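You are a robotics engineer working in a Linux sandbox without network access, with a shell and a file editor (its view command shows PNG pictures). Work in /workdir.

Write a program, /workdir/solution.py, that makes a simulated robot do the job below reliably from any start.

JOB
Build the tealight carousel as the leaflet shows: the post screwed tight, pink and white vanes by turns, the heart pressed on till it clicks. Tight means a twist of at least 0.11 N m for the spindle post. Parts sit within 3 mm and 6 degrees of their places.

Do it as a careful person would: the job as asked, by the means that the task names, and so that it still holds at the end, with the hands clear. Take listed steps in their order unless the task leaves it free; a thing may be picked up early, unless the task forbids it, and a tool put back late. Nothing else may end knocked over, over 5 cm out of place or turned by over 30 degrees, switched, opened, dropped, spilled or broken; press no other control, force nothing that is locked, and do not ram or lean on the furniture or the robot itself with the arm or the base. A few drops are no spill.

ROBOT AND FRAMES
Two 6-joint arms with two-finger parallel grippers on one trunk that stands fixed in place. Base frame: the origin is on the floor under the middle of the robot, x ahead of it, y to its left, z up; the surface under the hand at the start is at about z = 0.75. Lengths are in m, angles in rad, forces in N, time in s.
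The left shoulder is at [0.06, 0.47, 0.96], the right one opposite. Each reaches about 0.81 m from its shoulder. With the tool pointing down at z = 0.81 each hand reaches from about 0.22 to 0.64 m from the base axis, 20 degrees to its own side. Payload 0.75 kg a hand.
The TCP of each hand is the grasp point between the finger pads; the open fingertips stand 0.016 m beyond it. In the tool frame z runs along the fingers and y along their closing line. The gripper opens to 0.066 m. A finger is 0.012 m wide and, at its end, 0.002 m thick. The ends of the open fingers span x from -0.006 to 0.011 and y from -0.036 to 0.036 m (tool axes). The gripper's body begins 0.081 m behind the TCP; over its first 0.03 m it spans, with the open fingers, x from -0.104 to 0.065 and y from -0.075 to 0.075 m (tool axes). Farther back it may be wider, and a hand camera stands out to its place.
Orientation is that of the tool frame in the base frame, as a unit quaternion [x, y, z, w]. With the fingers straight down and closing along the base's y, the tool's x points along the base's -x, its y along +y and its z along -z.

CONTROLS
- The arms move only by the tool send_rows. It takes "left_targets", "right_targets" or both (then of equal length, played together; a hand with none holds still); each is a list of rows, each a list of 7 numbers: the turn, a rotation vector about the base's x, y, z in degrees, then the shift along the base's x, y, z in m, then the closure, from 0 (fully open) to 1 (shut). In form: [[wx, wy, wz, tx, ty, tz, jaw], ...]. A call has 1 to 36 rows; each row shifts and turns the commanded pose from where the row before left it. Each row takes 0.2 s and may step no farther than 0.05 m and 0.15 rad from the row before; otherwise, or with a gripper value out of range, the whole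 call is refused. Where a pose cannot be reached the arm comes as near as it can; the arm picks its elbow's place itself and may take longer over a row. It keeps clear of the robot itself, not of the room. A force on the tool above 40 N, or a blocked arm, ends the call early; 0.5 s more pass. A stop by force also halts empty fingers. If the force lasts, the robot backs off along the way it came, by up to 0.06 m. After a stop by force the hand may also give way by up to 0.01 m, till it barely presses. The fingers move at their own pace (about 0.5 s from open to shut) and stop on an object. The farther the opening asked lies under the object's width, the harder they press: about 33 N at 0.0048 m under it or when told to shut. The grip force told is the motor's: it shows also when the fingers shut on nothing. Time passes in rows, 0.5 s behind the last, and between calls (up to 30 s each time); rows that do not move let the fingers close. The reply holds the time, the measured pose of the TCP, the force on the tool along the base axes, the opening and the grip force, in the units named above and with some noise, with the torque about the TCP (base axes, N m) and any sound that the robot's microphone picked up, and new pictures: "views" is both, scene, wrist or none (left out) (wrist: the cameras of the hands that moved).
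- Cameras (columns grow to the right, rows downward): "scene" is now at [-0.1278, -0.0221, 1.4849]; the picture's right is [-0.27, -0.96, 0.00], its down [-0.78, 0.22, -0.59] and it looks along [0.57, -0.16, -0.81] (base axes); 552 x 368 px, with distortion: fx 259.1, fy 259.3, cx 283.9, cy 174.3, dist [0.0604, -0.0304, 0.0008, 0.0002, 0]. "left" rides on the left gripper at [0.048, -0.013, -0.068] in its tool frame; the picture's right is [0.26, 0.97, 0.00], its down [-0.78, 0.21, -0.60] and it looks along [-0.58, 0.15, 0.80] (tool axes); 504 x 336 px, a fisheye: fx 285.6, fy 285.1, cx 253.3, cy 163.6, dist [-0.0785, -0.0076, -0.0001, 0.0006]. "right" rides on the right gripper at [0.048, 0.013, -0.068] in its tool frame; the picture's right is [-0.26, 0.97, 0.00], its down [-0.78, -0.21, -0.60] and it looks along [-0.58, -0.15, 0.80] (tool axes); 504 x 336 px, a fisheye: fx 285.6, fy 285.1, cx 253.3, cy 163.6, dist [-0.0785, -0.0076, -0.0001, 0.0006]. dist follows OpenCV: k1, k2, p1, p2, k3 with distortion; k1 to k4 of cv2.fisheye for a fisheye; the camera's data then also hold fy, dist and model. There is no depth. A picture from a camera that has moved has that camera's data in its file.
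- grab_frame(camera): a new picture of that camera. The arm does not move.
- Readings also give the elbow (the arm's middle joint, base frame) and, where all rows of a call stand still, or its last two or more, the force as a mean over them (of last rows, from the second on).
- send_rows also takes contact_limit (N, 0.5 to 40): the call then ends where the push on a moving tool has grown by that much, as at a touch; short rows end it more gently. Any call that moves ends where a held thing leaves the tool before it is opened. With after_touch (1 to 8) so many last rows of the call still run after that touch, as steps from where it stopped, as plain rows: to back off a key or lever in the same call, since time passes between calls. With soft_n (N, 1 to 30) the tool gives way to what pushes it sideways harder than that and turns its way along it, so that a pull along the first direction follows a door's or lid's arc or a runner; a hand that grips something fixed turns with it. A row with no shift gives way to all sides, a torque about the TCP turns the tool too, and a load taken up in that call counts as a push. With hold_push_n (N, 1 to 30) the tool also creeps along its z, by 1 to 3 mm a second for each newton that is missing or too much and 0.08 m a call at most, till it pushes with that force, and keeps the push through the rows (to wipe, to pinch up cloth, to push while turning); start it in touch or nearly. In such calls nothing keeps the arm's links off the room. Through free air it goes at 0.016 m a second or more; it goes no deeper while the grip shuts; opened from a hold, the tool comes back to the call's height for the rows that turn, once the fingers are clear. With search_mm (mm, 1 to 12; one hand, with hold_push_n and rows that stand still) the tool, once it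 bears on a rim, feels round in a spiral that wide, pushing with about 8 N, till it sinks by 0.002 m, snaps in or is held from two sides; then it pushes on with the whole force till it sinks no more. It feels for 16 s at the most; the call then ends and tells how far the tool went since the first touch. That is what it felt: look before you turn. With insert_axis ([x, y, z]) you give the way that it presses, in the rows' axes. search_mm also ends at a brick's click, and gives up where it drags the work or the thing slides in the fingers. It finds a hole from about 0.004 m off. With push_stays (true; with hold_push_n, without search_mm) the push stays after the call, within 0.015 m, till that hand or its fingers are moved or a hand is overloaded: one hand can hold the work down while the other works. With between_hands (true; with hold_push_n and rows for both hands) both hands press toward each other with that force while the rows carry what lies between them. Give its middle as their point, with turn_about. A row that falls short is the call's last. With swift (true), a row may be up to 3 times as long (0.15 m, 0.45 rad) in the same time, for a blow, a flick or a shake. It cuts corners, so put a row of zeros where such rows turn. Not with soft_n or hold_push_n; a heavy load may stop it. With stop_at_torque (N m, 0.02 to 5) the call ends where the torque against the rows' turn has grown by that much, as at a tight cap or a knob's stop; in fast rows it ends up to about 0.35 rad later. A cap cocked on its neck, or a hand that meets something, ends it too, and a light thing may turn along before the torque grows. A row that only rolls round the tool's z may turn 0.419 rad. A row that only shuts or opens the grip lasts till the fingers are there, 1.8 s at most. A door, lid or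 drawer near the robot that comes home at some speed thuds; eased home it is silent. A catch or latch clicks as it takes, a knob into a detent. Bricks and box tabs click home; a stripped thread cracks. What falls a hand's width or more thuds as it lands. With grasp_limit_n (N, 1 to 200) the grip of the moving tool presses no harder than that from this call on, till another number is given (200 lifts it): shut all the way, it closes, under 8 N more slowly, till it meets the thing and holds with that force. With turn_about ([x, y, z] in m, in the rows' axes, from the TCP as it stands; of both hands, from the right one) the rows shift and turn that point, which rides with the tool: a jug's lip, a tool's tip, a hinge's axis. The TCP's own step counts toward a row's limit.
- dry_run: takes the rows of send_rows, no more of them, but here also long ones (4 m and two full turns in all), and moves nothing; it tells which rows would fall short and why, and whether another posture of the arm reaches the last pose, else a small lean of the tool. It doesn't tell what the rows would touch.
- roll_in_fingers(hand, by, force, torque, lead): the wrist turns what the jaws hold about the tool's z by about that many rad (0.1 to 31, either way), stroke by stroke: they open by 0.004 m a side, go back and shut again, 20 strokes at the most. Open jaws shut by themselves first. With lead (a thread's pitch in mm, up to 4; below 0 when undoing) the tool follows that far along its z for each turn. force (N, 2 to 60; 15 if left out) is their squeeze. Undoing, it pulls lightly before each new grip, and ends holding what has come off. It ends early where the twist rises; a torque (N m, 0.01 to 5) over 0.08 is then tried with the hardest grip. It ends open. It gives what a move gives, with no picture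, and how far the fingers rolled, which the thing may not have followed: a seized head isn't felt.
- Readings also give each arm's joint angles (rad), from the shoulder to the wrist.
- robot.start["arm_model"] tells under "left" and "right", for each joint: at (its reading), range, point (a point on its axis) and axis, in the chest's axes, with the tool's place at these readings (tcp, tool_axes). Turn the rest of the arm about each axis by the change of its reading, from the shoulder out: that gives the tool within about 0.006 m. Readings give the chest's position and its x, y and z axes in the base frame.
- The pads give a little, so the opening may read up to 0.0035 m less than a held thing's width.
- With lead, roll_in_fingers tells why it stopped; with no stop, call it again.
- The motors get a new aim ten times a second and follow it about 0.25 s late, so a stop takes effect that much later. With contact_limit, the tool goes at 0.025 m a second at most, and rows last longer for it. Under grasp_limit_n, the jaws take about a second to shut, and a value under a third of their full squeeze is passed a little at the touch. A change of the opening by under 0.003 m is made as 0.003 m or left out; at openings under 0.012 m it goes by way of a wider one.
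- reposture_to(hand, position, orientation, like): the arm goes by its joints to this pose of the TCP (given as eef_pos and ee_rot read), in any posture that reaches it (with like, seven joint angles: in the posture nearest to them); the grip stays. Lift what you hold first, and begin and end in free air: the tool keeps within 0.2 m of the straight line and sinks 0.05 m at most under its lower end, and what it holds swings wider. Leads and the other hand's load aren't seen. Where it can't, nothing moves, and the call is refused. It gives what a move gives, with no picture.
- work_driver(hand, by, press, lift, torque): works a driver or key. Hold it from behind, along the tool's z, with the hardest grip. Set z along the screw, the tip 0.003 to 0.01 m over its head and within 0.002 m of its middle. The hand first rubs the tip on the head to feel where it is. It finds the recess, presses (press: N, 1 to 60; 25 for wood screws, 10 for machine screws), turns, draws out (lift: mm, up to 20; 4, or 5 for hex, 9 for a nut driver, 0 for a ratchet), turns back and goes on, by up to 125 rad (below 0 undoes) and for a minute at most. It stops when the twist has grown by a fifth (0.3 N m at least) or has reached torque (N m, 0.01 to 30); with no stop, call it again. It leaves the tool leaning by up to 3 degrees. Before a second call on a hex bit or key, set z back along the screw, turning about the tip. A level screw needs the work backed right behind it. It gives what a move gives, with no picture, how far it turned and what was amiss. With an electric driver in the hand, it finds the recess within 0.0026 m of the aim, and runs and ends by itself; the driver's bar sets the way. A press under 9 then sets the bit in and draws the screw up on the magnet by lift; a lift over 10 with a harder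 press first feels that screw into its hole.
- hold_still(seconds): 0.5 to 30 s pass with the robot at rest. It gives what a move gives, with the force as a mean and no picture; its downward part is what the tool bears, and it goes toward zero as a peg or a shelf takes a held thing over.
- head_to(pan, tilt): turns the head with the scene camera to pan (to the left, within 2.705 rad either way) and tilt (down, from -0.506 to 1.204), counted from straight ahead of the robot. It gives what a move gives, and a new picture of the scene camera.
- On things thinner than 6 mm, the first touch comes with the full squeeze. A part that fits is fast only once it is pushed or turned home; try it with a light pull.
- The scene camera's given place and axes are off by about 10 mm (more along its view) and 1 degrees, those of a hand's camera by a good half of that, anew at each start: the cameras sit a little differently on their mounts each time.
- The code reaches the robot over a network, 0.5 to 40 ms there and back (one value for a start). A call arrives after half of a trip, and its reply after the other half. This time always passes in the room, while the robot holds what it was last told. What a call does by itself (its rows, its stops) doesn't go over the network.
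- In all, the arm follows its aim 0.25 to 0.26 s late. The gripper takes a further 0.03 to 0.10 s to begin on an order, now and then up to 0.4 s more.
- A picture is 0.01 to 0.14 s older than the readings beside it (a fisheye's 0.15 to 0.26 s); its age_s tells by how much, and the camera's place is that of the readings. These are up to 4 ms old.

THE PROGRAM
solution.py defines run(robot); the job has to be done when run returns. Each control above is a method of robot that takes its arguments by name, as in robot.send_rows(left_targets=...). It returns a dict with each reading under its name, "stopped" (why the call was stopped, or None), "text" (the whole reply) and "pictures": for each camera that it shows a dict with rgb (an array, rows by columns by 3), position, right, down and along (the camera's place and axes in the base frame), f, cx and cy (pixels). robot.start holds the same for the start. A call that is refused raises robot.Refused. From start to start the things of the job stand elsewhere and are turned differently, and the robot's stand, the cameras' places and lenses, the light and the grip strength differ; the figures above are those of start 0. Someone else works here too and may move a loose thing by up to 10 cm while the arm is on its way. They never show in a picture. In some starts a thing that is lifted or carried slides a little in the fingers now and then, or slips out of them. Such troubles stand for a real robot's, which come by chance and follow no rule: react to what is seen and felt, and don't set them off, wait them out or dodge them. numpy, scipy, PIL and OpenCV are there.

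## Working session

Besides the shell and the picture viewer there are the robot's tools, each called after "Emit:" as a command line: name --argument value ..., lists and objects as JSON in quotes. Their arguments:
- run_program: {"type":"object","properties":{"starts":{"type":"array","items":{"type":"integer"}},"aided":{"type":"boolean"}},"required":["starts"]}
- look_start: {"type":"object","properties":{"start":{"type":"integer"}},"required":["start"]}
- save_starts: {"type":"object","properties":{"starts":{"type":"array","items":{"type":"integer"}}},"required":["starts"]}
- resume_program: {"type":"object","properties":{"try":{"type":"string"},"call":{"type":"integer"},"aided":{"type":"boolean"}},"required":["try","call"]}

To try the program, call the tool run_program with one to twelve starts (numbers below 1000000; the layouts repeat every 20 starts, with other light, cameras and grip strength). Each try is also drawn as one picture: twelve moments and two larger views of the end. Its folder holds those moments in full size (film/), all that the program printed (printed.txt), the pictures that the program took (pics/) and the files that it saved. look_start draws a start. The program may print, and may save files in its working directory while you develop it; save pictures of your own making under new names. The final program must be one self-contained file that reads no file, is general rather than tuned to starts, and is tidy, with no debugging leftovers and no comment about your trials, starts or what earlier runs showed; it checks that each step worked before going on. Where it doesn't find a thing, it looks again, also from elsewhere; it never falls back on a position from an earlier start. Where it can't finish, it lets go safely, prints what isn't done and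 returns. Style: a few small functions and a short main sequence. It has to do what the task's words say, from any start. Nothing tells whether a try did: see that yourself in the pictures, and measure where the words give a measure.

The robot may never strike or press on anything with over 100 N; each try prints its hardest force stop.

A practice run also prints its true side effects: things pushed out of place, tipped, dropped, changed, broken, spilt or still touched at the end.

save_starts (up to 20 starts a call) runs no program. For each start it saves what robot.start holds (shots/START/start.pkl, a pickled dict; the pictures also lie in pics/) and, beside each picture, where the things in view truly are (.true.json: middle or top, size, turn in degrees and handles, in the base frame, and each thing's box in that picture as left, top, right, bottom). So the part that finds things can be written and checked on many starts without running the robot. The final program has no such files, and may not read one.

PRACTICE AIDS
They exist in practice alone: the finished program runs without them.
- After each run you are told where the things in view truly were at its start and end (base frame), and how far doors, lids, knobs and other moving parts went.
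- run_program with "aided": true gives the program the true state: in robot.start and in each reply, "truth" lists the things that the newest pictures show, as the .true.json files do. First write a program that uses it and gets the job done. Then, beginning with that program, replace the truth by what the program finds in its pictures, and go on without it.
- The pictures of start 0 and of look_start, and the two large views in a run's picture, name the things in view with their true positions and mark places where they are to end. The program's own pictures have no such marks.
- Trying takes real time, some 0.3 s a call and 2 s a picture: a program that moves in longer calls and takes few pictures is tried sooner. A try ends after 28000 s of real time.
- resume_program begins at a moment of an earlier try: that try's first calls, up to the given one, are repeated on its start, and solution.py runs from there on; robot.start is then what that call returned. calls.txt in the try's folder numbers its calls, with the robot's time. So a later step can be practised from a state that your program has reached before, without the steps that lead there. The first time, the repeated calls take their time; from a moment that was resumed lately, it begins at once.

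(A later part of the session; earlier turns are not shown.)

```bash
cd /workdir && cat src/h_skills.py
```

```text
# ---------------------------------------------------------------- picking up and putting down

IN_HAND = spread(0.7, 0.8), spread(2.5, 5)
SLACK = {"plinth": spread((2, 2, 0.1), (0.05, 0.05, 2)), "post": spread(1.5, (0.3, 0.3, 0.1)), "hub": spread((1, 1, 0.5), (1.5, 1.5, 6))}
FROM_ABOVE = -20, -5, 10, 25


def sight(cell, views, part, *doubts, or_at=()):
    """Corrects the part's pose by these pictures, with the first doubt that will do. Returns whether they show it there."""
    screens = [(BOARD, np.eye(4))] + [(p.shape, p.pose) for p in cell.parts if p is not part]
    on_board = not part.on and not on_plinth(cell, part) or part is cell.plinth
    shape = WAX if part.shape is TEALIGHT and not on_board else part.shape
    fits = [fit(views, shape, guess, doubt, (12, 8, 5, 3, 2) if doubt[0, 0] > 2 * MM ** 2 else (5, 3, 2), screens)
            for doubt in doubts for guess in (*or_at, part.pose)]
    found = next(found for found in fits if found.support >= max(other.support for other in fits) - 0.1)
    show(cell, views, part, found, shape)  # dev
    seen = found.support > (max(part.kind.sure - 0.3, 0.4) if on_board else 0.28) and found.count > 20
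    if seen:
        part.put(found.pose, part.on)
    return seen


def insist(cell, views, part, *doubts):
    if not sight(cell, views, part, *doubts):
        raise Trouble("the %s is not where it should be" % part.kind.name)


def watch(cell, arm, spot, across, distances=(0.16, 0.19, 0.23), tilts=(10, 22, 34, 46), elsewhere=False):
    """Takes this hand's camera to a place from which it sees the spot at a good angle to another line of sight."""
    tools = np.array([viewpoint(spot, aim(azimuth, tilt, roll), distance)
                      for azimuth in range(0, 360, 15) for tilt in tilts for roll in (-30, 0, 30) for distance in distances])
    eyes = (tools @ arm.calibration.lens())[:, :3, 3]
    angles = arm.calibration.rough_joints(tools)
    costs = (0.3 * strain(angles) + 3 * (unit(eyes - spot) @ unit(across)) ** 2 + 15 * np.linalg.norm(eyes - spot, axis=1)
             + np.abs(angles - arm.q).max(1) / 150 + 10 * elsewhere * (unit(eyes - spot) @ unit(arm.eye - spot) > 0.93))
    screens = cell.bulk(cell.other(arm), cell.other(arm).pose)[:1] + [(p.shape, p.pose) for p in cell.fitted(*VANE_NAMES)]
    around = spot + 6 * MM * np.array([[1, 0, 0.3], [-1, 0, 0.3], [0, 1, 0.3], [0, -1, 0.3]])
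    for k in np.argsort(costs)[:np.isfinite(costs).sum()]:
        hidden = np.any([shape.hides(place(inverse(at), around), place(inverse(at), eyes[k]), 0) for shape, at in screens], 0)
        if hidden.sum() < 2 and cell.leeway(arm, tools[k], 0.016) > 0.015:
            return cell.travel(arm, tools[k])
    raise Trouble("the %s hand finds no place to look from" % arm.side)


def close_in(part, arm, grasp, tool):
    """Brings the open fingers round the part, straight along their length, and shuts them."""
    arm.line(tool @ shift(z=-0.012))
    arm.trim(tool @ shift(z=-0.012), TIP, (1.5, 3))
    arm.line(tool)
    arm.trim(tool, TIP, (1.2, 1.0), 3)
    if np.linalg.norm(place(tool, TIP) - place(arm.pose, TIP)) > 4 * MM:
        raise Trouble("the fingers do not get round the %s" % part.kind.name)
    arm.grip(0, part.kind.force)
    note("gripped", part.kind.name, arm.side, arm.gap, grasp.width, arm.reply[arm.side + "_gripper_force"], difference(arm.pose, tool) * 1000)  # dev
    if not -min(4 * MM, 0.7 * grasp.width) < arm.gap - grasp.width < 2.5 * MM:
        raise Trouble("the fingers missed the %s" % part.kind.name)
    part.at = nudged(np.eye(4), difference(inverse(arm.pose) @ tool, np.eye(4)) * [1, 0, 1, 0, 1, 0]) @ inverse(grasp.tool)
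    part.on, part.grasp = arm, grasp


def take_hold(cell, part, carry):
    """Looks at the part from close by and grasps it."""
    arm, hold = carry.arm, carry.roll @ carry.grasp.tool
    cell.last_hold = arm, id(carry.grasp)
    cell.park(cell.other(arm))
    arm.grip(OPEN)
    watch(cell, arm, part.middle, (part.pose @ hold)[:3, :3] @ [-0.42, 0, 0.9], tilts=FROM_ABOVE)
    views = cell.look(arm)
    insist(cell, views, part, spread(3, 6))
    arm.grip(max(carry.gap, 0.04))
    cell.travel(arm, part.pose @ hold @ shift(z=-0.05))
    views += cell.look(arm)
    insist(cell, views[1:], part, spread(1, 2))
    insist(cell, views, part, spread(1.5, 4))
    arm.grip(carry.gap)
    close_in(part, arm, carry.grasp, part.pose @ hold)


def pick(cell, part, carry):
    take_hold(cell, part, carry)
    carry.arm.line(shift(z=0.05) @ carry.arm.pose, free=False)
    insist(cell, cell.look(carry.arm), part, *IN_HAND)


def back_off(arm):
    arm.grip(arm.gap + 10 * MM)
    arm.line(arm.pose @ shift(z=-0.045), free=False)


def let_go(part, on=None):
    arm = part.on
    part.put(part.pose, on)
    back_off(arm)


def lay_down(cell, part, at):
    """Puts the held part on the board and finds out how it has come to rest."""
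    arm = part.on
    cell.travel(arm, shift(z=0.04) @ at @ inverse(part.at))
    sight(cell, cell.look(arm), part, *IN_HAND)
    tool, hand = at @ inverse(part.at), hand_shape(round(arm.gap / MM) + 10).corners
    if not np.isfinite(strain(arm.calibration.joints(tool))) or place(tool, hand)[:, 2].min() < -3 * MM:
        tool = at @ part.grasp.tool
    tool[2, 3] -= place(tool, np.r_[hand, place(part.at, part.shape.corners)])[:, 2].min()
    arm.line(shift(z=0.005) @ tool)
    arm.trim(shift(z=MM) @ tool, TIP, (4, 0.8), 4)
    note("  laying", difference(part.pose, at) * 1000, np.array(arm.reply[arm.side + "_ft_force"]))  # dev
    let_go(part)
    arm.grip(OPEN)
    views = cell.look(arm)
    watch(cell, arm, part.middle, arm.eye - part.middle, tilts=FROM_ABOVE)
    views += cell.look(arm)
    options = [weigh(views, part.kind, part.pose)] + examine(views, part.kind, part.middle[:2])
    found = max(options, key=lambda option: option[0])[2]
    show(cell, views, part, found, part.shape)  # dev
    if found.support < part.kind.sure - 0.1:
        raise Trouble("the %s has not stayed where it was put" % part.kind.name)
    part.put(found.pose)
    checkpoint(cell, "laid")  # dev


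def way_out(cell, part):
    """The carry that takes a part towards a free spot well off the plinth."""
    spots = [at for at in resting_places(cell, part) if abs(place(at, part.shape.middle)[1] - cell.plinth.middle[1]) > 0.19
             and np.linalg.norm(place(at, part.shape.middle) - part.middle) > 0.1]
    return plan(cell, part, spots, fitting=False)


def free_up(cell, part):
    """Moves the part aside or, where no hand gets at it, the neighbour that is in the way. Returns whether it could."""
    for other in sorted(cell.loose(*list(KINDS)[1:]), key=lambda other: np.linalg.norm(other.middle - part.middle))[:4]:
        thinned = copy.copy(cell)
        thinned.parts = [p for p in cell.parts if p is part or p is not other]
        if way_out(thinned, part) and (carry := way_out(cell, other)):
            note("clear away", other.kind.name, carry.arm.side, other.pose[:3, 3] * 1000, carry.to[:3, 3] * 1000)  # dev
            pick(cell, other, carry)
            lay_down(cell, other, carry.to)
            return True
    return False


def prepare(cell, name, goals):
    """A loose part of this name and the carry that takes it to a goal, once it has been put down and grasped anew as often as that needs."""
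    parts = [part for part in cell.loose(name) if on_plinth(cell, part)] or cell.loose(name)
    if not parts:
        raise Trouble("a %s is missing" % name)
    for _ in range(8):
        part, carry = next(((part, carry) for part in parts if (carry := plan(cell, part, goals))), (parts[0], None))
        if not carry:
            if free_up(cell, part):
                continue
            break
        note("plan", part.kind.name, carry.arm.side, carry.final, [g is carry.grasp for g in part.kind.grasps].index(True), "gap", carry.gap, "roll %d" % heading(carry.roll[1:, 1]), part.pose[:3, 3] * 1000, "%d" % heading(part.pose[2, [2, 1]]), carry.to[:3, 3] * 1000, "%d" % heading(carry.to[2, [2, 1]]))  # dev
        if carry.final:
            return part, carry
        pick(cell, part, carry)
        lay_down(cell, part, carry.to)
        parts = [part]
    raise Trouble("no grasp takes a %s to its place" % name)


# ---------------------------------------------------------------- fitting a part onto another

def measure(cell, arm, part, base, goal):
    """How far the part at this hand is from a pose on the base, by the pictures of both hands."""
    for last in (False, False, True):
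        views = cell.look(*cell.arms.values())
        if sight(cell, views, base, SLACK[base.kind.name]):
            screens = [(p.shape, p.pose) for p in cell.parts if p is not base]
            for view in views:
                view.pose = base.pose @ inverse(fit([view], base.shape, base.pose, spread(0.5, 0.1), (3, 2), screens).pose) @ view.pose
            if sight(cell, views, part, *IN_HAND, or_at=[] if part.held else [base.pose @ goal]):
                note("  miss", difference(part.pose, base.pose @ goal) * [1000, 1000, 1000, 57.3, 57.3, 57.3])  # dev
                return difference(part.pose, base.pose @ goal)
        if not last:
            watch(cell, cell.other(arm), part.pose[:3, 3], arm.eye - part.pose[:3, 3], elsewhere=True)
    raise Trouble("the %s or the %s is not where it should be" % (part.kind.name, base.kind.name))


def align(cell, part, base, goal, within):
    """Brings the held part to within so many mm of a pose on the base."""
    arm = part.on
    for _ in range(5):
        miss = measure(cell, arm, part, base, goal)
        tool, askew = base.pose @ goal @ inverse(part.at), np.linalg.norm(miss[3:]) > np.radians(2)
        if strain(arm.calibration.joints(tool)) > 6 or cell.room_for(arm.shape, tool, MM, [part]) < -2 * MM:
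            raise Trouble("the %s has shifted too far in the fingers" % part.kind.name)
        if askew:
            arm.line(tool)
        if arm.trim(tool, part.at[:3, 3], (within, 1.2), 10) and np.linalg.norm(miss[:2]) < 1.5 * MM and not askew:
            return


def hover(cell, part, base, goal, depth):
    """Takes the held part over its place on the base, which is so deep, and has the other hand watch."""
    arm, wanted = part.on, base.pose @ goal
    cell.travel(arm, shift(z=depth + 0.03) @ wanted @ inverse(part.at))
    arm.line(shift(z=depth + 0.007) @ wanted @ inverse(part.at))
    mouth = wanted[:3, 3] + depth * UP * ("vane" not in part.kind.name)
    watch(cell, cell.other(arm), mouth, arm.eye - mouth)


def lower(part, goal, tries):
    """Lets the held part down, too softly to harm what it meets. Returns whether it got as low as the goal."""
    for _ in range(tries):
        part.on.slide(goal[:3, 3] - part.pose[:3, 3] - MM * UP, part.at[:3, 3], free=False)
        note("    lower", (part.pose - goal)[:3, 3] * 1000, np.array(part.on.reply[part.on.side + "_ft_force"]))  # dev
        if part.pose[2, 3] < goal[2, 3] + 0.5 * MM:
            return True
    return False


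def insert(cell, part, base, goal, depth):
    """Gets the held part into the mouth of its place. A hand that meets the rim slides on outward, so it aims a little short."""
    arm = part.on
    carry = Carry(arm, part.grasp, min(part.grasp.width + 10 * MM, OPEN), np.eye(4), goal, True)

    def entered(miss):
        part.begun = carry if np.linalg.norm(miss[:2]) < 3 * MM and miss[2] < depth - 2 * MM else None
        return part.begun

    hover(cell, part, base, goal, depth)
    for attempt in range(6):
        short = 0.8 * MM * unit((arm.shoulder - base.middle) * [1, 1, 0]) @ base.pose[:3, :3]
        align(cell, part, base, pose(short + (depth + 2.2 * MM) * UP) @ goal, 0.5)
        checkpoint(cell, "aligned")  # dev
        lower(part, base.pose @ shift(z=depth - 3.5 * MM) @ goal, 3)
        if not entered(difference(part.pose, base.pose @ goal)) and (attempt > 1 or part.shape is not POST):
            arm.feel(part.at[:3, 3])
            entered(difference(part.pose, base.pose @ goal))
        miss = measure(cell, arm, part, base, goal)
        if entered(miss):
            return
        arm.line(shift(z=depth + 0.008 - miss[2]) @ arm.pose, free=False)
    raise Trouble("the %s does not go in" % part.kind.name)


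def bear_down(part, forces, done):
    """Presses on the held part with one force after the other till it is done, and eases off."""
    arm = part.on
    for newtons in forces:
        if done():
            break
        arm.press(arm.q, part.at[:3, 3], newtons)
        note("    press", newtons, part.pose[:3, 3] * 1000, arm.reply[arm.side + "_mean force"])  # dev
    arm.press(arm.q, part.at[:3, 3], 0.4)


def leave(cell, part, base, goal, within=1.6):
    """Lets the part go. Returns whether it sits in its place, no more than so many mm too high."""
    arm = part.on
    let_go(part, base)
    miss = measure(cell, arm, part, base, goal)
    part.fitted = np.linalg.norm(miss[:2]) < 2.5 * MM and miss[2] < within * MM and np.linalg.norm(miss[3:5]) < np.radians(6)
    note("DONE" if part.fitted else "NOT SEATED", part.kind.name, part.at[:3, 3] * 1000, truth(cell, part.kind.name), truth(cell, "plinth"))  # dev
    checkpoint(cell, part.kind.name)  # dev
    return part.fitted


def push_home(cell, part, base, goal):
    """Sinks a part that has entered its place. Where it binds, the fingers let go and take a fresh hold."""
    arm = part.on
    for _ in range(3):
        if not lower(part, base.pose @ goal, 2):
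            bear_down(part, (2, 5, 8), lambda: part.pose[2, 3] < (base.pose @ goal)[2, 3] + 0.5 * MM)
        if leave(cell, part, base, goal):
            return
        close_in(part, arm, part.grasp, part.pose @ part.grasp.tool)
    raise Trouble("the %s does not sit in its place" % part.kind.name)
```

```bash
cd /workdir && cat src/i_steps.py src/j_main.py
```

```text
# ---------------------------------------------------------------- the leaflet's steps

POST_SET, POST_HOME = shift(z=28.8 * MM), shift(z=21.5 * MM)
HUB_HOME, HEART_HOME = shift(z=97.7 * MM), shift(z=24.1 * MM)


def vacant(base, seats, parts):
    return [seat for seat in seats if all(np.linalg.norm((base.pose @ seat - part.pose)[:3, 3]) > 0.01 for part in parts)]


def engage(cell, name, base, seats, depth, choose=None):
    """Brings a part of this name into the mouth of a seat, unless one was left there. Returns it, still held, and the seat."""
    for part in cell.loose(name):
        if part.begun:
            take_hold(cell, part, part.begun)
            return part, part.begun.to
    part, carry = prepare(cell, name, seats)
    seat = choose(carry.to) if choose else inverse(base.pose) @ carry.to
    pick(cell, part, carry)
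    insert(cell, part, base, seat, depth)
    return part, seat


def seat_tealight(cell):
    """Lets a tealight go just over a ring. One that catches on the ring is taken up and aimed again."""
    rings = vacant(cell.plinth, RINGS, cell.fitted("tealight"))
    tealight, carry = prepare(cell, "tealight", [cell.plinth.pose @ ring @ yaw for ring in rings for yaw in about(0, 20)])
    seat = inverse(cell.plinth.pose) @ carry.to
    pick(cell, tealight, carry)
    hover(cell, tealight, cell.plinth, seat, 6.4 * MM)
    for _ in range(4):
        align(cell, tealight, cell.plinth, shift(z=8.5 * MM) @ seat, 0.45)
        if leave(cell, tealight, cell.plinth, seat):
            return
        close_in(tealight, carry.arm, carry.grasp, tealight.pose @ carry.grasp.tool)
        carry.arm.line(shift(z=0.012) @ carry.arm.pose, free=False)
    raise Trouble("the tealight does not sit in its ring")


def stand_post(cell):
    post, seat = engage(cell, "post", cell.plinth, [cell.plinth.pose @ POST_SET @ yaw for yaw in about(0, 15)], 4.5 * MM)
    push_home(cell, post, cell.plinth, seat)


def arc(arm, centre, hold, start, end):
    """The joint angles that take a hold round an upright axis."""
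    azimuths = np.linspace(start, end, int(abs(end - start) / 6) + 2)[1:]
    return [arm.calibration.joints(pose(centre) @ turn("z", azimuth) @ hold) for azimuth in azimuths]


def window(arm, centre, hold):
    """The first and last azimuth at which the arm can keep a hold round an upright axis."""
    azimuths = heading(centre - arm.shoulder) + np.arange(-60, 61, 5)
    fair = azimuths[strain(arm.calibration.rough_joints(np.array([pose(centre) @ turn("z", a) @ hold for a in azimuths]))) < 3]
    return (fair[0], fair[-1]) if len(fair) else (0, 0)


COLLAR = pinches((2, 0, 81), 24.2, LEVEL, [45])[0]


def stroke(cell, arm, post, start, end, force, look=False):
    """Goes back with open fingers, measures the post if asked to, grips its collar and turns it."""
    arm.grip(COLLAR.width + 12 * MM)
    views = cell.look(arm) if look else []
    arm.swing(arc(arm, post.pose[:3, 3], COLLAR.tool, heading(arm.pose[:3, 2]), start))
    if look:
        views += cell.look(arm)
        insist(cell, views, cell.plinth, SLACK["plinth"])
        insist(cell, views, post, SLACK["post"])
    centre = post.pose[:3, 3]
    arm.trim(pose(centre) @ turn("z", start) @ COLLAR.tool, TIP, (1.2, 2), 2)
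    arm.grip(0, force)
    if abs(arm.gap - COLLAR.width) > 3 * MM or arm.reply[arm.side + "_gripper_force"] < force - 5:
        raise Trouble("the fingers do not hold the post")
    note("  stroke", force, arm.reply[arm.side + "_gripper_force"], post.at[:3, 3] * 1000, arm.gap, truth(cell, "post"), truth(cell, "plinth"))  # dev
    arm.swing(arc(arm, centre, COLLAR.tool, start, end), free=False, rest=False)


def screw_post(cell):
    """Runs the post down with a light grip till it sinks no more, then tightens it with a grip that slips at about 0.2 N m."""
    post = cell.fitted("post")[0]
    arm = max(cell.arms.values(), key=lambda arm: np.ptp(window(arm, post.pose[:3, 3], COLLAR.tool)))
    end, start = window(arm, post.pose[:3, 3], COLLAR.tool)
    middle, height = (start + end) / 2, np.inf
    cell.park(cell.other(arm))
    arm.grip(COLLAR.width + 12 * MM)
    tool = pose(post.pose[:3, 3]) @ turn("z", middle) @ COLLAR.tool
    cell.travel(arm, tool @ shift(z=-0.04))
    arm.line(tool)
    for _ in range(10):
        stroke(cell, arm, post, start, end, 7, look=True)
        if height - 0.5 * MM < post.at[2, 3] < POST_HOME[2, 3] + MM:
            break
        height = post.at[2, 3]
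        for _ in range(int(380 / (start - end))):
            stroke(cell, arm, post, start, end, 7)
    else:
        raise Trouble("the post does not screw down")
    for _ in range(2):
        stroke(cell, arm, post, middle + 20, middle - 20, 19)
    back_off(arm)
    note("SCREWED", truth(cell, "post"), truth(cell, "plinth"))  # dev
    checkpoint(cell, "screwed")  # dev


def set_hub(cell):
    """The hub is set so that a hole faces each arm as nearly as can be."""
    post = cell.fitted("post")[0]
    between = turn("z", np.mean([heading(post.middle - arm.shoulder) for arm in cell.arms.values()]))
    hub, seat = engage(cell, "hub", post, [pose(post.pose[:3, 3]) @ HUB_HOME @ between @ yaw for yaw in about(30, 60)], 39.5 * MM)
    push_home(cell, hub, post, seat)


PUSHER = pose([-0.07, 0, 0.008]) @ aim(0, 45) @ pose(-TIP)


def spin(cell, hub, degrees):
    """Turns the rotor by up to so many degrees, by pushing one of its vanes with the shut fingertips."""
    way, centre, options = np.sign(degrees), hub.pose[:3, 3], []
    for arm, vane in itertools.product(cell.arms.values(), cell.fitted(*VANE_NAMES)):
        first, last = window(arm, centre, PUSHER)
        start = wrap(heading(-vane.pose[:3, 0]) - 30 * way)
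        if first - 5 <= start <= last + 5:
            options.append((min(abs(degrees) + 10, way * ((last if way > 0 else first) - start)), arm, start))
    reach, arm, start = max(options, key=lambda option: option[0], default=(0, None, 0))
    if reach < 15:
        raise Trouble("no vane is in reach to turn the rotor by")
    cell.park(cell.other(arm))
    arm.grip(0)
    tool, end = pose(centre) @ turn("z", start) @ PUSHER, start + way * reach
    cell.travel(arm, tool @ shift(z=-0.055))
    arm.line(tool)
    arm.swing([q for q in arc(arm, centre, PUSHER, start, end) for _ in range(2)] + arc(arm, centre, PUSHER, end, end - 10 * way))
    hub.put(pose(centre) @ turn("z", way * (reach - 10)) @ pose(-centre) @ hub.pose, hub.on)
    arm.line(arm.pose @ shift(z=-0.055))
    arm.grip(OPEN)
    note("spun", arm.side, degrees, start, reach, heading(hub.pose[:3, 0]))  # dev
    watch(cell, arm, hub.middle, [1, 0, 0], distances=(0.2, 0.24))
    find_rotor(cell, cell.look(arm), hub)
    note("spun to", heading(hub.pose[:3, 0]), truth(cell, "hub"))  # dev
    checkpoint(cell, "spun")  # dev


def find_rotor(cell, views, hub):
    """Finds out how the rotor stands, by its vanes first and then by the hub."""
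    yaws = np.array([turn("z", yaw) for yaw in sorted(range(-51, 52, 3), key=abs)])
    scores = sum(coverage(views, part.shape, hub.pose @ yaws @ part.at) for part in cell.parts if part.on is hub)
    hub.at = hub.at @ yaws[np.argmax(scores)]
    insist(cell, views, hub, SLACK["hub"])


def vane_seats(cell, centre):
    """Where a vane sits when it points at a shoulder: there the pushes of that arm do not turn the hub."""
    return [pose(centre) @ turn("z", heading(arm.shoulder - centre)) @ SOCKETS[0] for arm in cell.arms.values()]


def present(cell, hub, holes, seat):
    """Turns the rotor till one of the holes stands near the seat, keeping a vane on the near side to turn it by."""
    vanes = cell.fitted(*VANE_NAMES)

    def way(hole):
        return wrap(heading(seat[:3, 0]) - heading((hub.pose @ hole)[:3, 0]))

    def effort(hole):
        return abs(way(hole)) + 9 * max(min((abs(wrap(heading(-vane.pose[:3, 0]) + way(hole))) for vane in vanes), default=0) - 90, 0)

    for _ in range(7):
        hole = min(holes, key=effort)
        if not vanes or abs(way(hole)) < 16:
            return hole
        spin(cell, hub, way(hole))
    raise Trouble("the rotor does not stay where it is turned")


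def fit_vane(cell, name):
    """Pink vanes go into every other hole, white ones into the rest."""
    hub, vanes = cell.fitted("hub")[0], cell.fitted(*VANE_NAMES)
    holes = vacant(hub, SOCKETS, vanes)
    if vanes and name == "pink vane":
        holes = [hole for hole in holes if abs(angle(hole[:3, 0], vanes[0].at[:3, 0]) - 120) < 30]
    vane, hole = engage(cell, name, hub, vane_seats(cell, hub.pose[:3, 3]), 13 * MM, partial(present, cell, hub, holes))
    push_home(cell, vane, hub, hole)


def heart_seats(cell, centre):
    return [pose(centre) @ pose(rotation=cell.plinth.pose[:3, :3]) @ HEART_HOME @ yaw for yaw in about(90, 180)]


def press_heart(cell):
    """Presses the heart on ever harder till it clicks, and checks that it is down once the fingers are off it."""
    hub = cell.fitted("hub")[0]
    for arm in cell.arms.values():
        arm.heard.clear()
    heart, seat = engage(cell, "heart", hub, heart_seats(cell, hub.pose[:3, 3]), 15 * MM)
    arm = heart.on
    for _ in range(3):
        bear_down(heart, (2, 5, 8, 11, 13, 15, 17, 20), lambda: "snap" in arm.heard)
        if leave(cell, heart, hub, seat, within=1.1 if "snap" in arm.heard else 0.5):
            return
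        arm.heard.clear()
        close_in(heart, arm, heart.grasp, heart.pose @ heart.grasp.tool)
    raise Trouble("the heart does not click home")


def make_room(cell):
    """Moves aside the vanes and the heart where the growing carousel would keep the hands from them."""
    centre = (cell.plinth.pose @ POST_HOME @ HUB_HOME)[:3, 3]
    for part in cell.loose(*LAST_PARTS):
        goals = (heart_seats if part.kind.name == "heart" else vane_seats)(cell, centre)
        for _ in range(3):
            if plan(cell, part, goals) or not free_up(cell, part):
                break


# ---------------------------------------------------------------- starting afresh after trouble

def put_aside(cell, part):
    """Puts the held part on the board as it is held."""
    arm, grasp = part.on, part.grasp
    poses = np.array([at @ rolled(roll) for roll in part.kind.rolls for at in resting_places(cell, part)])
    gap = min(grasp.width + 11 * MM, OPEN)
    costs = hold_costs(poses, arm, grasp, gap, np.full(len(poses), 2 * MM)) + np.arange(len(poses)) / len(poses)
    for k in np.argsort(costs)[:np.isfinite(costs).sum()]:
        if graspable(cell, part, poses[k], arm, grasp, gap, 3 * MM, rotor=True):
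            return lay_down(cell, part, poses[k])
    raise Trouble("there is no room to put the %s down" % part.kind.name)


def free_hands(cell):
    """Puts down what a hand still holds and takes the hands into free air."""
    for part in [part for part in cell.parts if part.held]:
        arm = part.on
        arm.grip(0, part.kind.force)
        if arm.gap < 0.3 * part.grasp.width:
            cell.parts.remove(part)
        elif part.begun:
            let_go(part, cell.plinth if part.kind.name not in LAST_PARTS else cell.fitted("hub")[0])
        else:
            arm.line(shift(z=0.05) @ arm.pose, free=False)
            sight(cell, cell.look(arm), part, *IN_HAND, spread(5, 15))
            put_aside(cell, part)
    for arm in cell.arms.values():
        if cell.leeway(arm, arm.pose, 0.013) < 0.012:
            back_off(arm)


def find_plinth(cell, views):
    plinth = cell.plinth
    if not sight(cell, views, plinth, SLACK["plinth"]):
        rough = search(lambda poses: coverage(views, PLINTH, poses), plinth.pose, spread((50, 50, 0.1), 0.01), 6, 120)
        fits = [fit(views, PLINTH, rough @ turn("z", yaw), spread((6, 6, 0.1), (0.05, 0.05, 8)), (16, 12, 8, 5, 3, 2)) for yaw in range(-45, 45, 15)]
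        plinth.put(max(fits, key=lambda found: found.support).pose)
        insist(cell, views, plinth, SLACK["plinth"])


def take_stock(cell):
    """Finds out anew where everything is. What is not found is looked for again from other places."""
    first, views = not cell.parts, []
    for arm in cell.arms.values():
        arm.calibration.loosen()
    for round_ in range(3):
        fresh = cell.survey(variety=round_ > 0 or not first)
        views += fresh
        if round_ == 0:
            cell.parts = cell.parts or [cell.plinth]
            find_plinth(cell, views)
            for hub in cell.fitted("hub"):
                find_rotor(cell, views, hub)
            cell.parts = [cell.plinth] + [part for part in cell.parts[1:] if part.fitted or on_plinth(cell, part) and sight(cell, views, part, spread(3, 6))]
        for view in fresh:
            view.screens += [(part.shape, part.pose) for part in cell.parts if part.fitted]
        cell.parts += find_parts(views, cell.parts)
        note("stock", round_, len(cell.parts), [(p.kind.name, np.round(p.middle[:2] * 1000).tolist(), round(p.found[1].support, 2)) for p in cell.parts if not p.fitted and hasattr(p, "found")])  # dev
        if len(cell.parts) == sum(kind.count for kind in KINDS.values()):
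            break
    checkpoint(cell, "stock")  # dev


# ---------------------------------------------------------------- the main sequence

STEPS = ([("a tealight in its ring", seat_tealight)] * 4
         + [("room round the plinth", make_room), ("the post on its stud", stand_post), ("the post screwed tight", screw_post),
            ("the hub on the spindle", set_hub)]
         + [("a " + name + " in the hub", partial(fit_vane, name=name)) for name in VANE_NAMES for _ in range(3)]
         + [("the heart pressed on", press_heart)])


def build(cell, steps):
    """Works through the steps. After any trouble it frees the hands, looks at everything anew and takes the step again."""
    for _ in range(20):
        try:
            free_hands(cell)
            take_stock(cell)
            while steps:
                note("STEP", steps[0][0])  # dev
                steps[0][1](cell)
                steps.pop(0)
            return
        except (Trouble, cell.robot.Refused) as trouble:
            print("Starting over with %s: %s" % (steps[0][0], trouble))
            note("TROUBLE", trouble, traceback.format_exc().replace("\n", " | ")[-900:])  # dev
            checkpoint(cell, "trouble")  # dev
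            cell.mishaps[cell.last_hold] += 1


def withdraw(cell):
    """Lets go of everything and takes the hands clear."""
    for action in (free_hands, *[lambda cell, arm=arm: (arm.grip(OPEN), cell.park(arm)) for arm in cell.arms.values()]):
        try:
            action(cell)
        except (Trouble, cell.robot.Refused) as trouble:
            print("While withdrawing:", trouble)


def run(robot):
    cell, steps = Cell(robot), list(STEPS)
    build(cell, steps)
    withdraw(cell)
    print("Not done: " + "; ".join(name for name, _ in steps) if steps else "The carousel is built.")
```

```bash
cd /workdir && cat src/e_parts.py; cat dev/wrap.py dev/driver.py dev/lg.sh dev/calls.py dev/build.py
```

```text
# ---------------------------------------------------------------- finding the parts

Grasp = namedtuple("Grasp", "tool width fits")
Kind = namedtuple("Kind", "name shape colour count sure force grasps rests leans yaws rolls", defaults=[(0,)])


def pinches(point, width, frames, leans, fits=True, rolls=(0,)):
    """Grasps with the fingertips at a point (mm) of the part. Those that fit serve to set it into its place."""
    return [Grasp(pose(np.multiply(point, MM)) @ frame @ aim(0, lean, roll) @ pose(-TIP), width * MM, fits)
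            for frame in frames for lean in leans for roll in rolls]


def about(start, step):
    return [turn("z", yaw) for yaw in range(start, 360, step)]


def lying(roll, pitch=0):
    return turn("y", pitch) @ turn("x", roll)


LEVEL = [np.eye(4)]
EITHER_WAY = (0, 180)
VANE_GRASPS = (pinches((3, 0, 4.5), 9.6, LEVEL, (-44, -36, -28, -20), True, EITHER_WAY)
               + pinches((3, 0, 4.5), 9.6, LEVEL, (0, 15, 30), False, EITHER_WAY)
               + pinches((17, 0, 4.5), 9.6, LEVEL, (-30, -15, 0, 15), False, EITHER_WAY)
               + pinches((17, 0, 8.1), 9.6, [lying(180)], (-15, 0, 15), False, EITHER_WAY)
               + pinches((16, 1.5, 6.3), 12.6, [lying(90)], (-30, -15, 0, 15, 30), False, EITHER_WAY)
               + pinches((24, 1.5, 6.3), 12.6, [lying(90)], (-30, -15, 0, 15, 30), False, EITHER_WAY)
               + pinches((58, -5.3, 3.6), 1.8, [lying(118)], (-25, 0, 25), False, EITHER_WAY)
               + pinches((0, 0, -5.5), 7, [lying(180) @ turn("z", 90)], (-60, -45, -30, 0, 30, 45, 60), False, EITHER_WAY))
HEART_GRASPS = [grasp for sign in (1, -1) for grasp in (
    pinches((0, 1.5 * sign, 8.5), 15.8, [turn("z", 90 * sign)], (36, 44, 52), True, EITHER_WAY)
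    + pinches((0, 1.5 * sign, 8.5), 15.8, [turn("z", 90 * sign)], (70, 85, 100, 115, 130, 142), False, EITHER_WAY)
    + pinches((0, 1.5 * sign, 21), 42.4, [lying(94 * sign)], (-48, -35, -20, 20, 35, 48), False, EITHER_WAY))]
KINDS = {kind.name: kind for kind in (
    Kind("plinth", PLINTH, "grey", 1, 0.62, 0, [], [], LEVEL, range(0, 90, 15)),
    Kind("post", POST, "gold", 1, 0.62, 200, pinches((0, 0, 82), 24.2, about(0, 15), (32, 38, 45)), LEVEL, LEVEL, [0]),
    Kind("hub", HUB, "brown", 1, 0.62, 200, pinches((0, 0, 7), 57.2, about(30, 60), (15, 25, 32, 40, 48)), LEVEL, LEVEL, range(0, 60, 15)),
    Kind("heart", HEART, "red", 1, 0.62, 200, HEART_GRASPS, [lying(94), lying(-94)], [lying(94)], range(0, 360, 20)),
    *[Kind(colour + " vane", VANES[colour], colour, 3, 0.75, 200, VANE_GRASPS, [lying(-38, 11), lying(-74, -6), lying(-100, -13), lying(170)],
           [lying(roll) for roll in range(-165, 180, 30)], range(0, 360, 15), (0, 12, -12)) for colour in VANES],
    Kind("tealight", TEALIGHT, "wax", 4, 0.82, 14, pinches((0, 0, 10.5), 38, about(0, 20), (0, 12, 24, 34)), LEVEL, LEVEL, [0]))}


def grounded(shape, at):
    """The pose raised or lowered till the shape just touches the board."""
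    return shift(z=-place(at, shape.corners)[:, 2].min()) @ at


def seeds(views, kind, count):
    """The small spots on and round the board that have the part's colour in most pictures."""
    grid = np.mgrid[-260:221:4, -480:481:4].transpose(1, 2, 0) * MM
    merit, found = np.zeros(grid.shape[:2]), []
    for height in (60 * MM,) if kind.name == "post" else (3 * MM, 14 * MM, 26 * MM):
        evidence = np.array([view.evidence(kind.colour, np.dstack([grid, np.full(grid.shape[:2], height)])) for view in views])
        agreement = cv2.GaussianBlur(evidence.sum(0) / (np.abs(evidence).sum(0) + 1), (0, 0), 1.0)
        merit = np.maximum(merit, np.minimum(cv2.morphologyEx(agreement, cv2.MORPH_TOPHAT, np.ones((14, 14))), agreement + 0.7))
    merit[(grid[..., 0] > 0.19) | (np.linalg.norm(grid, axis=2) < 92 * MM) & (kind.colour in ("white", "wax", "gold"))] = 0
    while len(found) < count and merit.max() > 0.3:
        peak = np.argmax(merit)
        blobs = cv2.connectedComponents((merit > 0.55 * merit.max()).astype(np.uint8))[1]
        away = np.linalg.norm(grid - grid.reshape(-1, 2)[peak], axis=2)
        found.append(grid[(blobs == blobs.flat[peak]) & (away < 1.6 * kind.shape.radius)].mean(0))
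        merit[np.minimum(away, np.linalg.norm(grid - found[-1], axis=2)) < 25 * MM] = 0
    return found


def weigh(views, kind, guess):
    """The fit from this guess and its merit."""
    found = fit(views, kind.shape, guess, spread(4, 10), (10, 7, 5, 3, 2), [(BOARD, np.eye(4))])
    sunk = ramp(-clearance(kind.shape, found.pose, ROOM, np.eye(4), 0), 0, 4 * MM)
    return (1 - 0.7 * sunk) * found.support ** 3 * coverage(views, kind.shape, found.pose[None])[0] / max(len(views), 1), kind, found


def examine(views, kind, spot):
    """The poses in which a part of this kind best explains what the pictures show round a spot."""
    views = [view for view in views if view.shows(np.array([[*spot, 0.015]]))[0]]
    views = sorted(views, key=lambda view: np.linalg.norm(view.pose[:2, 3] - spot))[:5]
    middle = np.concatenate([spots for colour, spots, _ in kind.shape.skin if colour == kind.colour]).mean(0)
    poses = [turn("z", yaw) @ lean for lean in kind.leans for yaw in kind.yaws]
    poses = np.array([shift(*spot - place(at, middle)[:2]) @ grounded(kind.shape, at) for at in poses])
    scores, options = coverage(views, kind.shape, poses), []
    for attempt in range(8):
        if views and np.isfinite(scores.max()) and (attempt < 2 or 0.22 < max(option[2].support for option in options) < 0.8):
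            guess = poses[np.argmax(scores)]
            scores[np.einsum("ijk,jk->i", poses[:, :3, :3], guess[:3, :3]) > 2.2] = -np.inf
            at = search(lambda trials: coverage(views, kind.shape, trials @ pose(-middle)), guess @ pose(middle), spread(7, 12), 6, 80)
            options.append(weigh(views, kind, at @ pose(-middle)))
            if "vane" in kind.name and options[-1][2].support > 0.45:
                options.append(weigh(views, kind, options[-1][2].pose @ shift(z=12.8 * MM) @ turn("x", 180)))
    return options


class Part:
    """A thing of the kit. Its pose is kept relative to what carries it: a hand, another part or (None) the board.

    Once it has entered its place it is not lifted again; begun then tells how to take hold of it and where it is to go.
    """

    def __init__(self, kind, at):
        self.kind, self.shape, self.at = kind, kind.shape, at
        self.on, self.grasp, self.begun, self.fitted = None, None, None, False

    @property
    def pose(self):
        return self.on.pose @ self.at if self.on else self.at

    @property
    def middle(self):
        return place(self.pose, self.shape.middle)

    @property
    def held(self):
        return isinstance(self.on, Arm)

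    def put(self, at, on=None):
        self.at, self.on = inverse(on.pose) @ at if on else at, on


def find_parts(views, known):
    """The parts that the pictures show and that the known ones still lack: the clear ones at once, then the best of the rest."""
    def lacking(kind):
        return kind.count - sum(part.kind is kind for part in parts)

    def admit(options, slack):
        for merit, kind, found in sorted(options, key=lambda option: -option[0]):
            new = Part(kind, found.pose)
            if merit > 0 and found.support > kind.sure - slack and lacking(kind) and all(np.linalg.norm(new.middle - p.middle) > 0.024 for p in parts):
                new.found = merit, found  # dev
                parts.append(new)

    parts, unclear = list(known), []
    for kind in filter(lacking, KINDS.values()):
        for spot in seeds(views, kind, 20):
            taken = [np.linalg.norm(place(p.pose, p.shape.points)[:, :2] - spot, axis=1).min() < 0.012 for p in parts if p.kind is kind]
            if lacking(kind) and not any(taken):
                options = examine(views, kind, spot)
                admit(options, 0.0)
                unclear += options
    admit(unclear, 0.12)
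    return parts[len(known):]
exec(open('/workdir/dev/lib.py').read())
T0=time.time()
def log(*a): print(*a,file=open('log.txt','a'))
ROBOT=None
def note(*a):
    log('[%d %.0fs %.0fr]'%(ROBOT.n,ROBOT.last['time'],time.time()-T0),*[np.round(x,2) if isinstance(x,np.ndarray) else (round(x,4) if isinstance(x,float) else x) for x in a])
NS=[0]
import traceback
def show(cell,views,part,found,shape):
    NS[0]+=1; os.makedirs('fits',exist_ok=True); d=difference(found.pose,part.pose)
    note('   fit %03d'%NS[0],part.kind.name,'sup %.2f n %d'%(found.support,found.count),d[:3]*1000,np.degrees(d[3:]).round(1),'sd',np.sqrt(np.diag(found.doubt))[:3]*1000)
    scr=[(BOARD,np.eye(4))]+[(p.shape,p.pose) for p in cell.parts if p is not part]
    if views: pickle.dump(([(v.key,v.pose,[(round(s.gapmm),a) for s,a in v.screens if hasattr(s,'gapmm')]) for v in views],part.kind.name,part.pose,found.pose,[(p.kind.name,p.pose) for p in cell.parts if p is not part]),open('fits/%03d.pkl'%NS[0],'wb'))
    if views: cv2.imwrite('fits/%03d.jpg'%NS[0],np.hstack([draw(v,[(shape,found.pose)],3,(480,400),scr) for v in sorted(views,key=lambda v:np.linalg.norm(v.pose[:3,3]-part.middle)*(len(views)>4))[:4]]))
class Rec:
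    """counts calls and keeps the replies"""
    def __init__(s,robot,n=0):
        global ROBOT; ROBOT=s
        s.r=robot; s.start=robot.start; s.Refused=robot.Refused; s.n=n; s.last=robot.start; s.truth={}
    def __getattr__(s,k):
        if k.startswith('__'): raise AttributeError(k)
        f=getattr(s.r,k)
        def g(*a,**kw):
            s.n+=1; r=f(*a,**kw)
            if 'time' in r: s.last=r
            if k=='send_rows': pickle.dump((s.n,kw,{x:y for x,y in r.items() if x not in('pictures','text')}),open('calls.pkl','ab'))
            if r.get('stopped'): note('STOPPED',r['stopped'])
            for key in r:
                if 'heard' in key and r[key]: note('SOUND',key,r[key])
            return r
        return g
def checkpoint(cell,name=''):
    A={h:({k:v for k,v in a.__dict__.items() if k not in('robot','calibration','reply')},a.calibration.__dict__) for h,a in cell.arms.items()}
    P=[(p.kind.name,p.at,p.on and (p.on.side if p.held else cell.parts.index(p.on)),p.fitted,p.grasp) for p in cell.parts]
    P=[x[:4]+(x[4] and tuple(x[4]),) for x in P]
    pickle.dump((ROBOT.n,cell.board,A,P),open('ck_%d.pkl'%ROBOT.n,'wb')); note('CHECKPOINT',name)
def restore(robot,path):
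    n,board,A,P=pickle.load(open(path,'rb')); cell=Cell.__new__(Cell); cell.robot=Rec(robot,n) if robot else None; cell.board=board; cell.arms={}
    for h,(a,c) in A.items():
        arm=cell.arms[h]=Arm.__new__(Arm); arm.__dict__.update(a); arm.robot=cell.robot; arm.reply=robot and robot.start
        arm.heard=set()
        if not hasattr(arm,'stray'): arm.stray=np.zeros(6); arm.unsure=np.pad(arm.unsure,((0,0),(0,1),(0,1)))
        arm.calibration=Calibration.__new__(Calibration); arm.calibration.__dict__.update(c)
    cell.parts=[]
    cell.parts=[Part(KINDS[x[0]],x[1]) for x in P]; cell.plinth=cell.parts[0]; cell.mishaps,cell.last_hold=Counter(),None
    for p,(k,at,h,f,g) in zip(cell.parts,P): p.on=cell.parts[h] if isinstance(h,int) else cell.arms.get(h); p.fitted=f; p.grasp=g and Grasp(*g)
    return cell
def truth(cell,name,reply=None):
    """true poses (board frame needs plinth centre) of things of that name in the last reply"""
    return [(t['centre'],t['yaw'],t['tilt']) for t in (reply or ROBOT.last).get('truth',[]) if name in t['name']]
def named(cell,name): return [p for p in cell.parts if p.kind.name==name]
def said(arm): return [l for l in arm.reply['text'].split('\n') if not l.startswith(('left_','right_','left joints','right joints','chest','head','time'))]
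_hs=hand_shape
def hand_shape(g): s=_hs(g); s.gapmm=g; return s
_vi=View.__init__
def _vi2(self,picture,*a): _vi(self,picture,*a); self.key=(np.round(picture['position'],4).tolist(),int(picture['rgb'].sum()))
View.__init__=_vi2
def load_fit(d,k):
    V,name,prior,found,others=pickle.load(open(d+'/fits/%03d.pkl'%k,'rb')); out=[]; J={f:json.load(open(f)) for f in glob.glob(d+'/pics/*t.json')}
    for key,at,hands in V:
        for f,j in J.items():
            if np.allclose(j['position'],key[0],atol=2e-4):
                rgb=cv2.imread(f[:-4]+'png')[...,::-1].copy()
                if int(rgb.sum())==key[1]: out.append(View(dict(j,rgb=rgb),at,[(hand_shape(g),a) for g,a in hands])); break
    return out,KINDS[name],prior,found,[(BOARD,np.eye(4))]+[(KINDS[n].shape,a) for n,a in others]
exec(open('/workdir/dev/wrap.py').read())
_run = run
def run(robot):
    n = int(os.getcwd().split('start')[-1])
    if n in SHORT:
        STEPS[:] = STEPS[4:8] + STEPS[-1:]
    _run(Rec(robot))
    note('END', [(t['name'], np.round(t['centre'], 4).tolist(), t['yaw'], t['tilt']) for t in ROBOT.last.get('truth', [])])
#!/bin/bash
# lg.sh run from to [pattern]
awk -F'[][ ]' -v a=$2 -v b=$3 '$2>=a && $2<=b' /workdir/runs/$1/log.txt | grep -a "${4:-.}" | grep -a -v "${5:-  trim\|stock\|CHECKPOINT}" | sed 's/Traceback.*//; s/ sd \[.*//; s/  */ /g' | cut -c1-${W:-170} | sed 's/^\[\([0-9]*\) [0-9]*s [0-9]*r\]/\1/'
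import pickle,numpy as np
def calls(run):
    out=[]; f=open('/workdir/runs/%s/calls.pkl'%run,'rb')
    while True:
        try: out.append(pickle.load(f))
        except EOFError: return out
def moved(run,name,thr=0.0012):
    last=None
    for n,kw,r in calls(run):
        for t in r.get('truth',[]):
            if name in t['name']:
                c=np.array(t['centre'])
                if last is None or np.linalg.norm(c-last[1])>thr or abs(t['yaw']-last[2])>1.5:
                    print(run,name,'between',last and last[0],n,c,t['yaw'],t['tilt']); last=[n,c,t['yaw']]
                last[0]=n
def dump(run,a,b,names=('plinth',)):
    np.set_printoptions(precision=1,suppress=True,linewidth=200)
    for n,kw,r in calls(run):
        if a<=n<=b:
            for h in ('left','right'):
                if h+'_targets' in kw:
                    R=np.array(kw[h+'_targets']); print(n,h[0],len(R),'cmd',R[:,:3].sum(0),R[:,3:6].sum(0)*1000,'jaw %.2f'%R[-1,6],'pos',np.array(r[h+'_eef_pos'])*1000,'F',np.array(r[h+'_ft_force']),[(np.round(np.array(t['centre'])*1000).astype(int).tolist(),t['tilt']) for t in r.get('truth',[]) if any(x in t['name'] for x in names)])
import glob,ast,builtins,sys,re
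src=''.join(open(f).read() for f in sorted(glob.glob('/workdir/src/*.py')))
out=''.join(l for l in src.splitlines(True) if not l.rstrip().endswith('# dev'))
open('/workdir/final.py','w').write(out)
t=ast.parse(out); defined=set(dir(builtins)); used={}
for n in ast.walk(t):
    if isinstance(n,(ast.FunctionDef,ast.ClassDef)): defined.add(n.name)
    elif isinstance(n,ast.arg): defined.add(n.arg)
    elif isinstance(n,ast.alias): defined.add(n.asname or n.name)
    elif isinstance(n,ast.ExceptHandler) and n.name: defined.add(n.name)
    elif isinstance(n,ast.Name): (used.setdefault(n.id,0) if isinstance(n.ctx,ast.Load) else defined.add(n.id))
    elif isinstance(n,ast.Attribute): used.setdefault('.'+n.attr,0)
print('undefined',[u for u in used if u[0]!='.' and u not in defined])
print('unused',[d for d in defined-set(dir(builtins)) if d not in used and '.'+d not in used and not d.startswith('_') and d!='run'])
print(len(out.splitlines()),'lines; longest',max(map(len,out.splitlines())))
```

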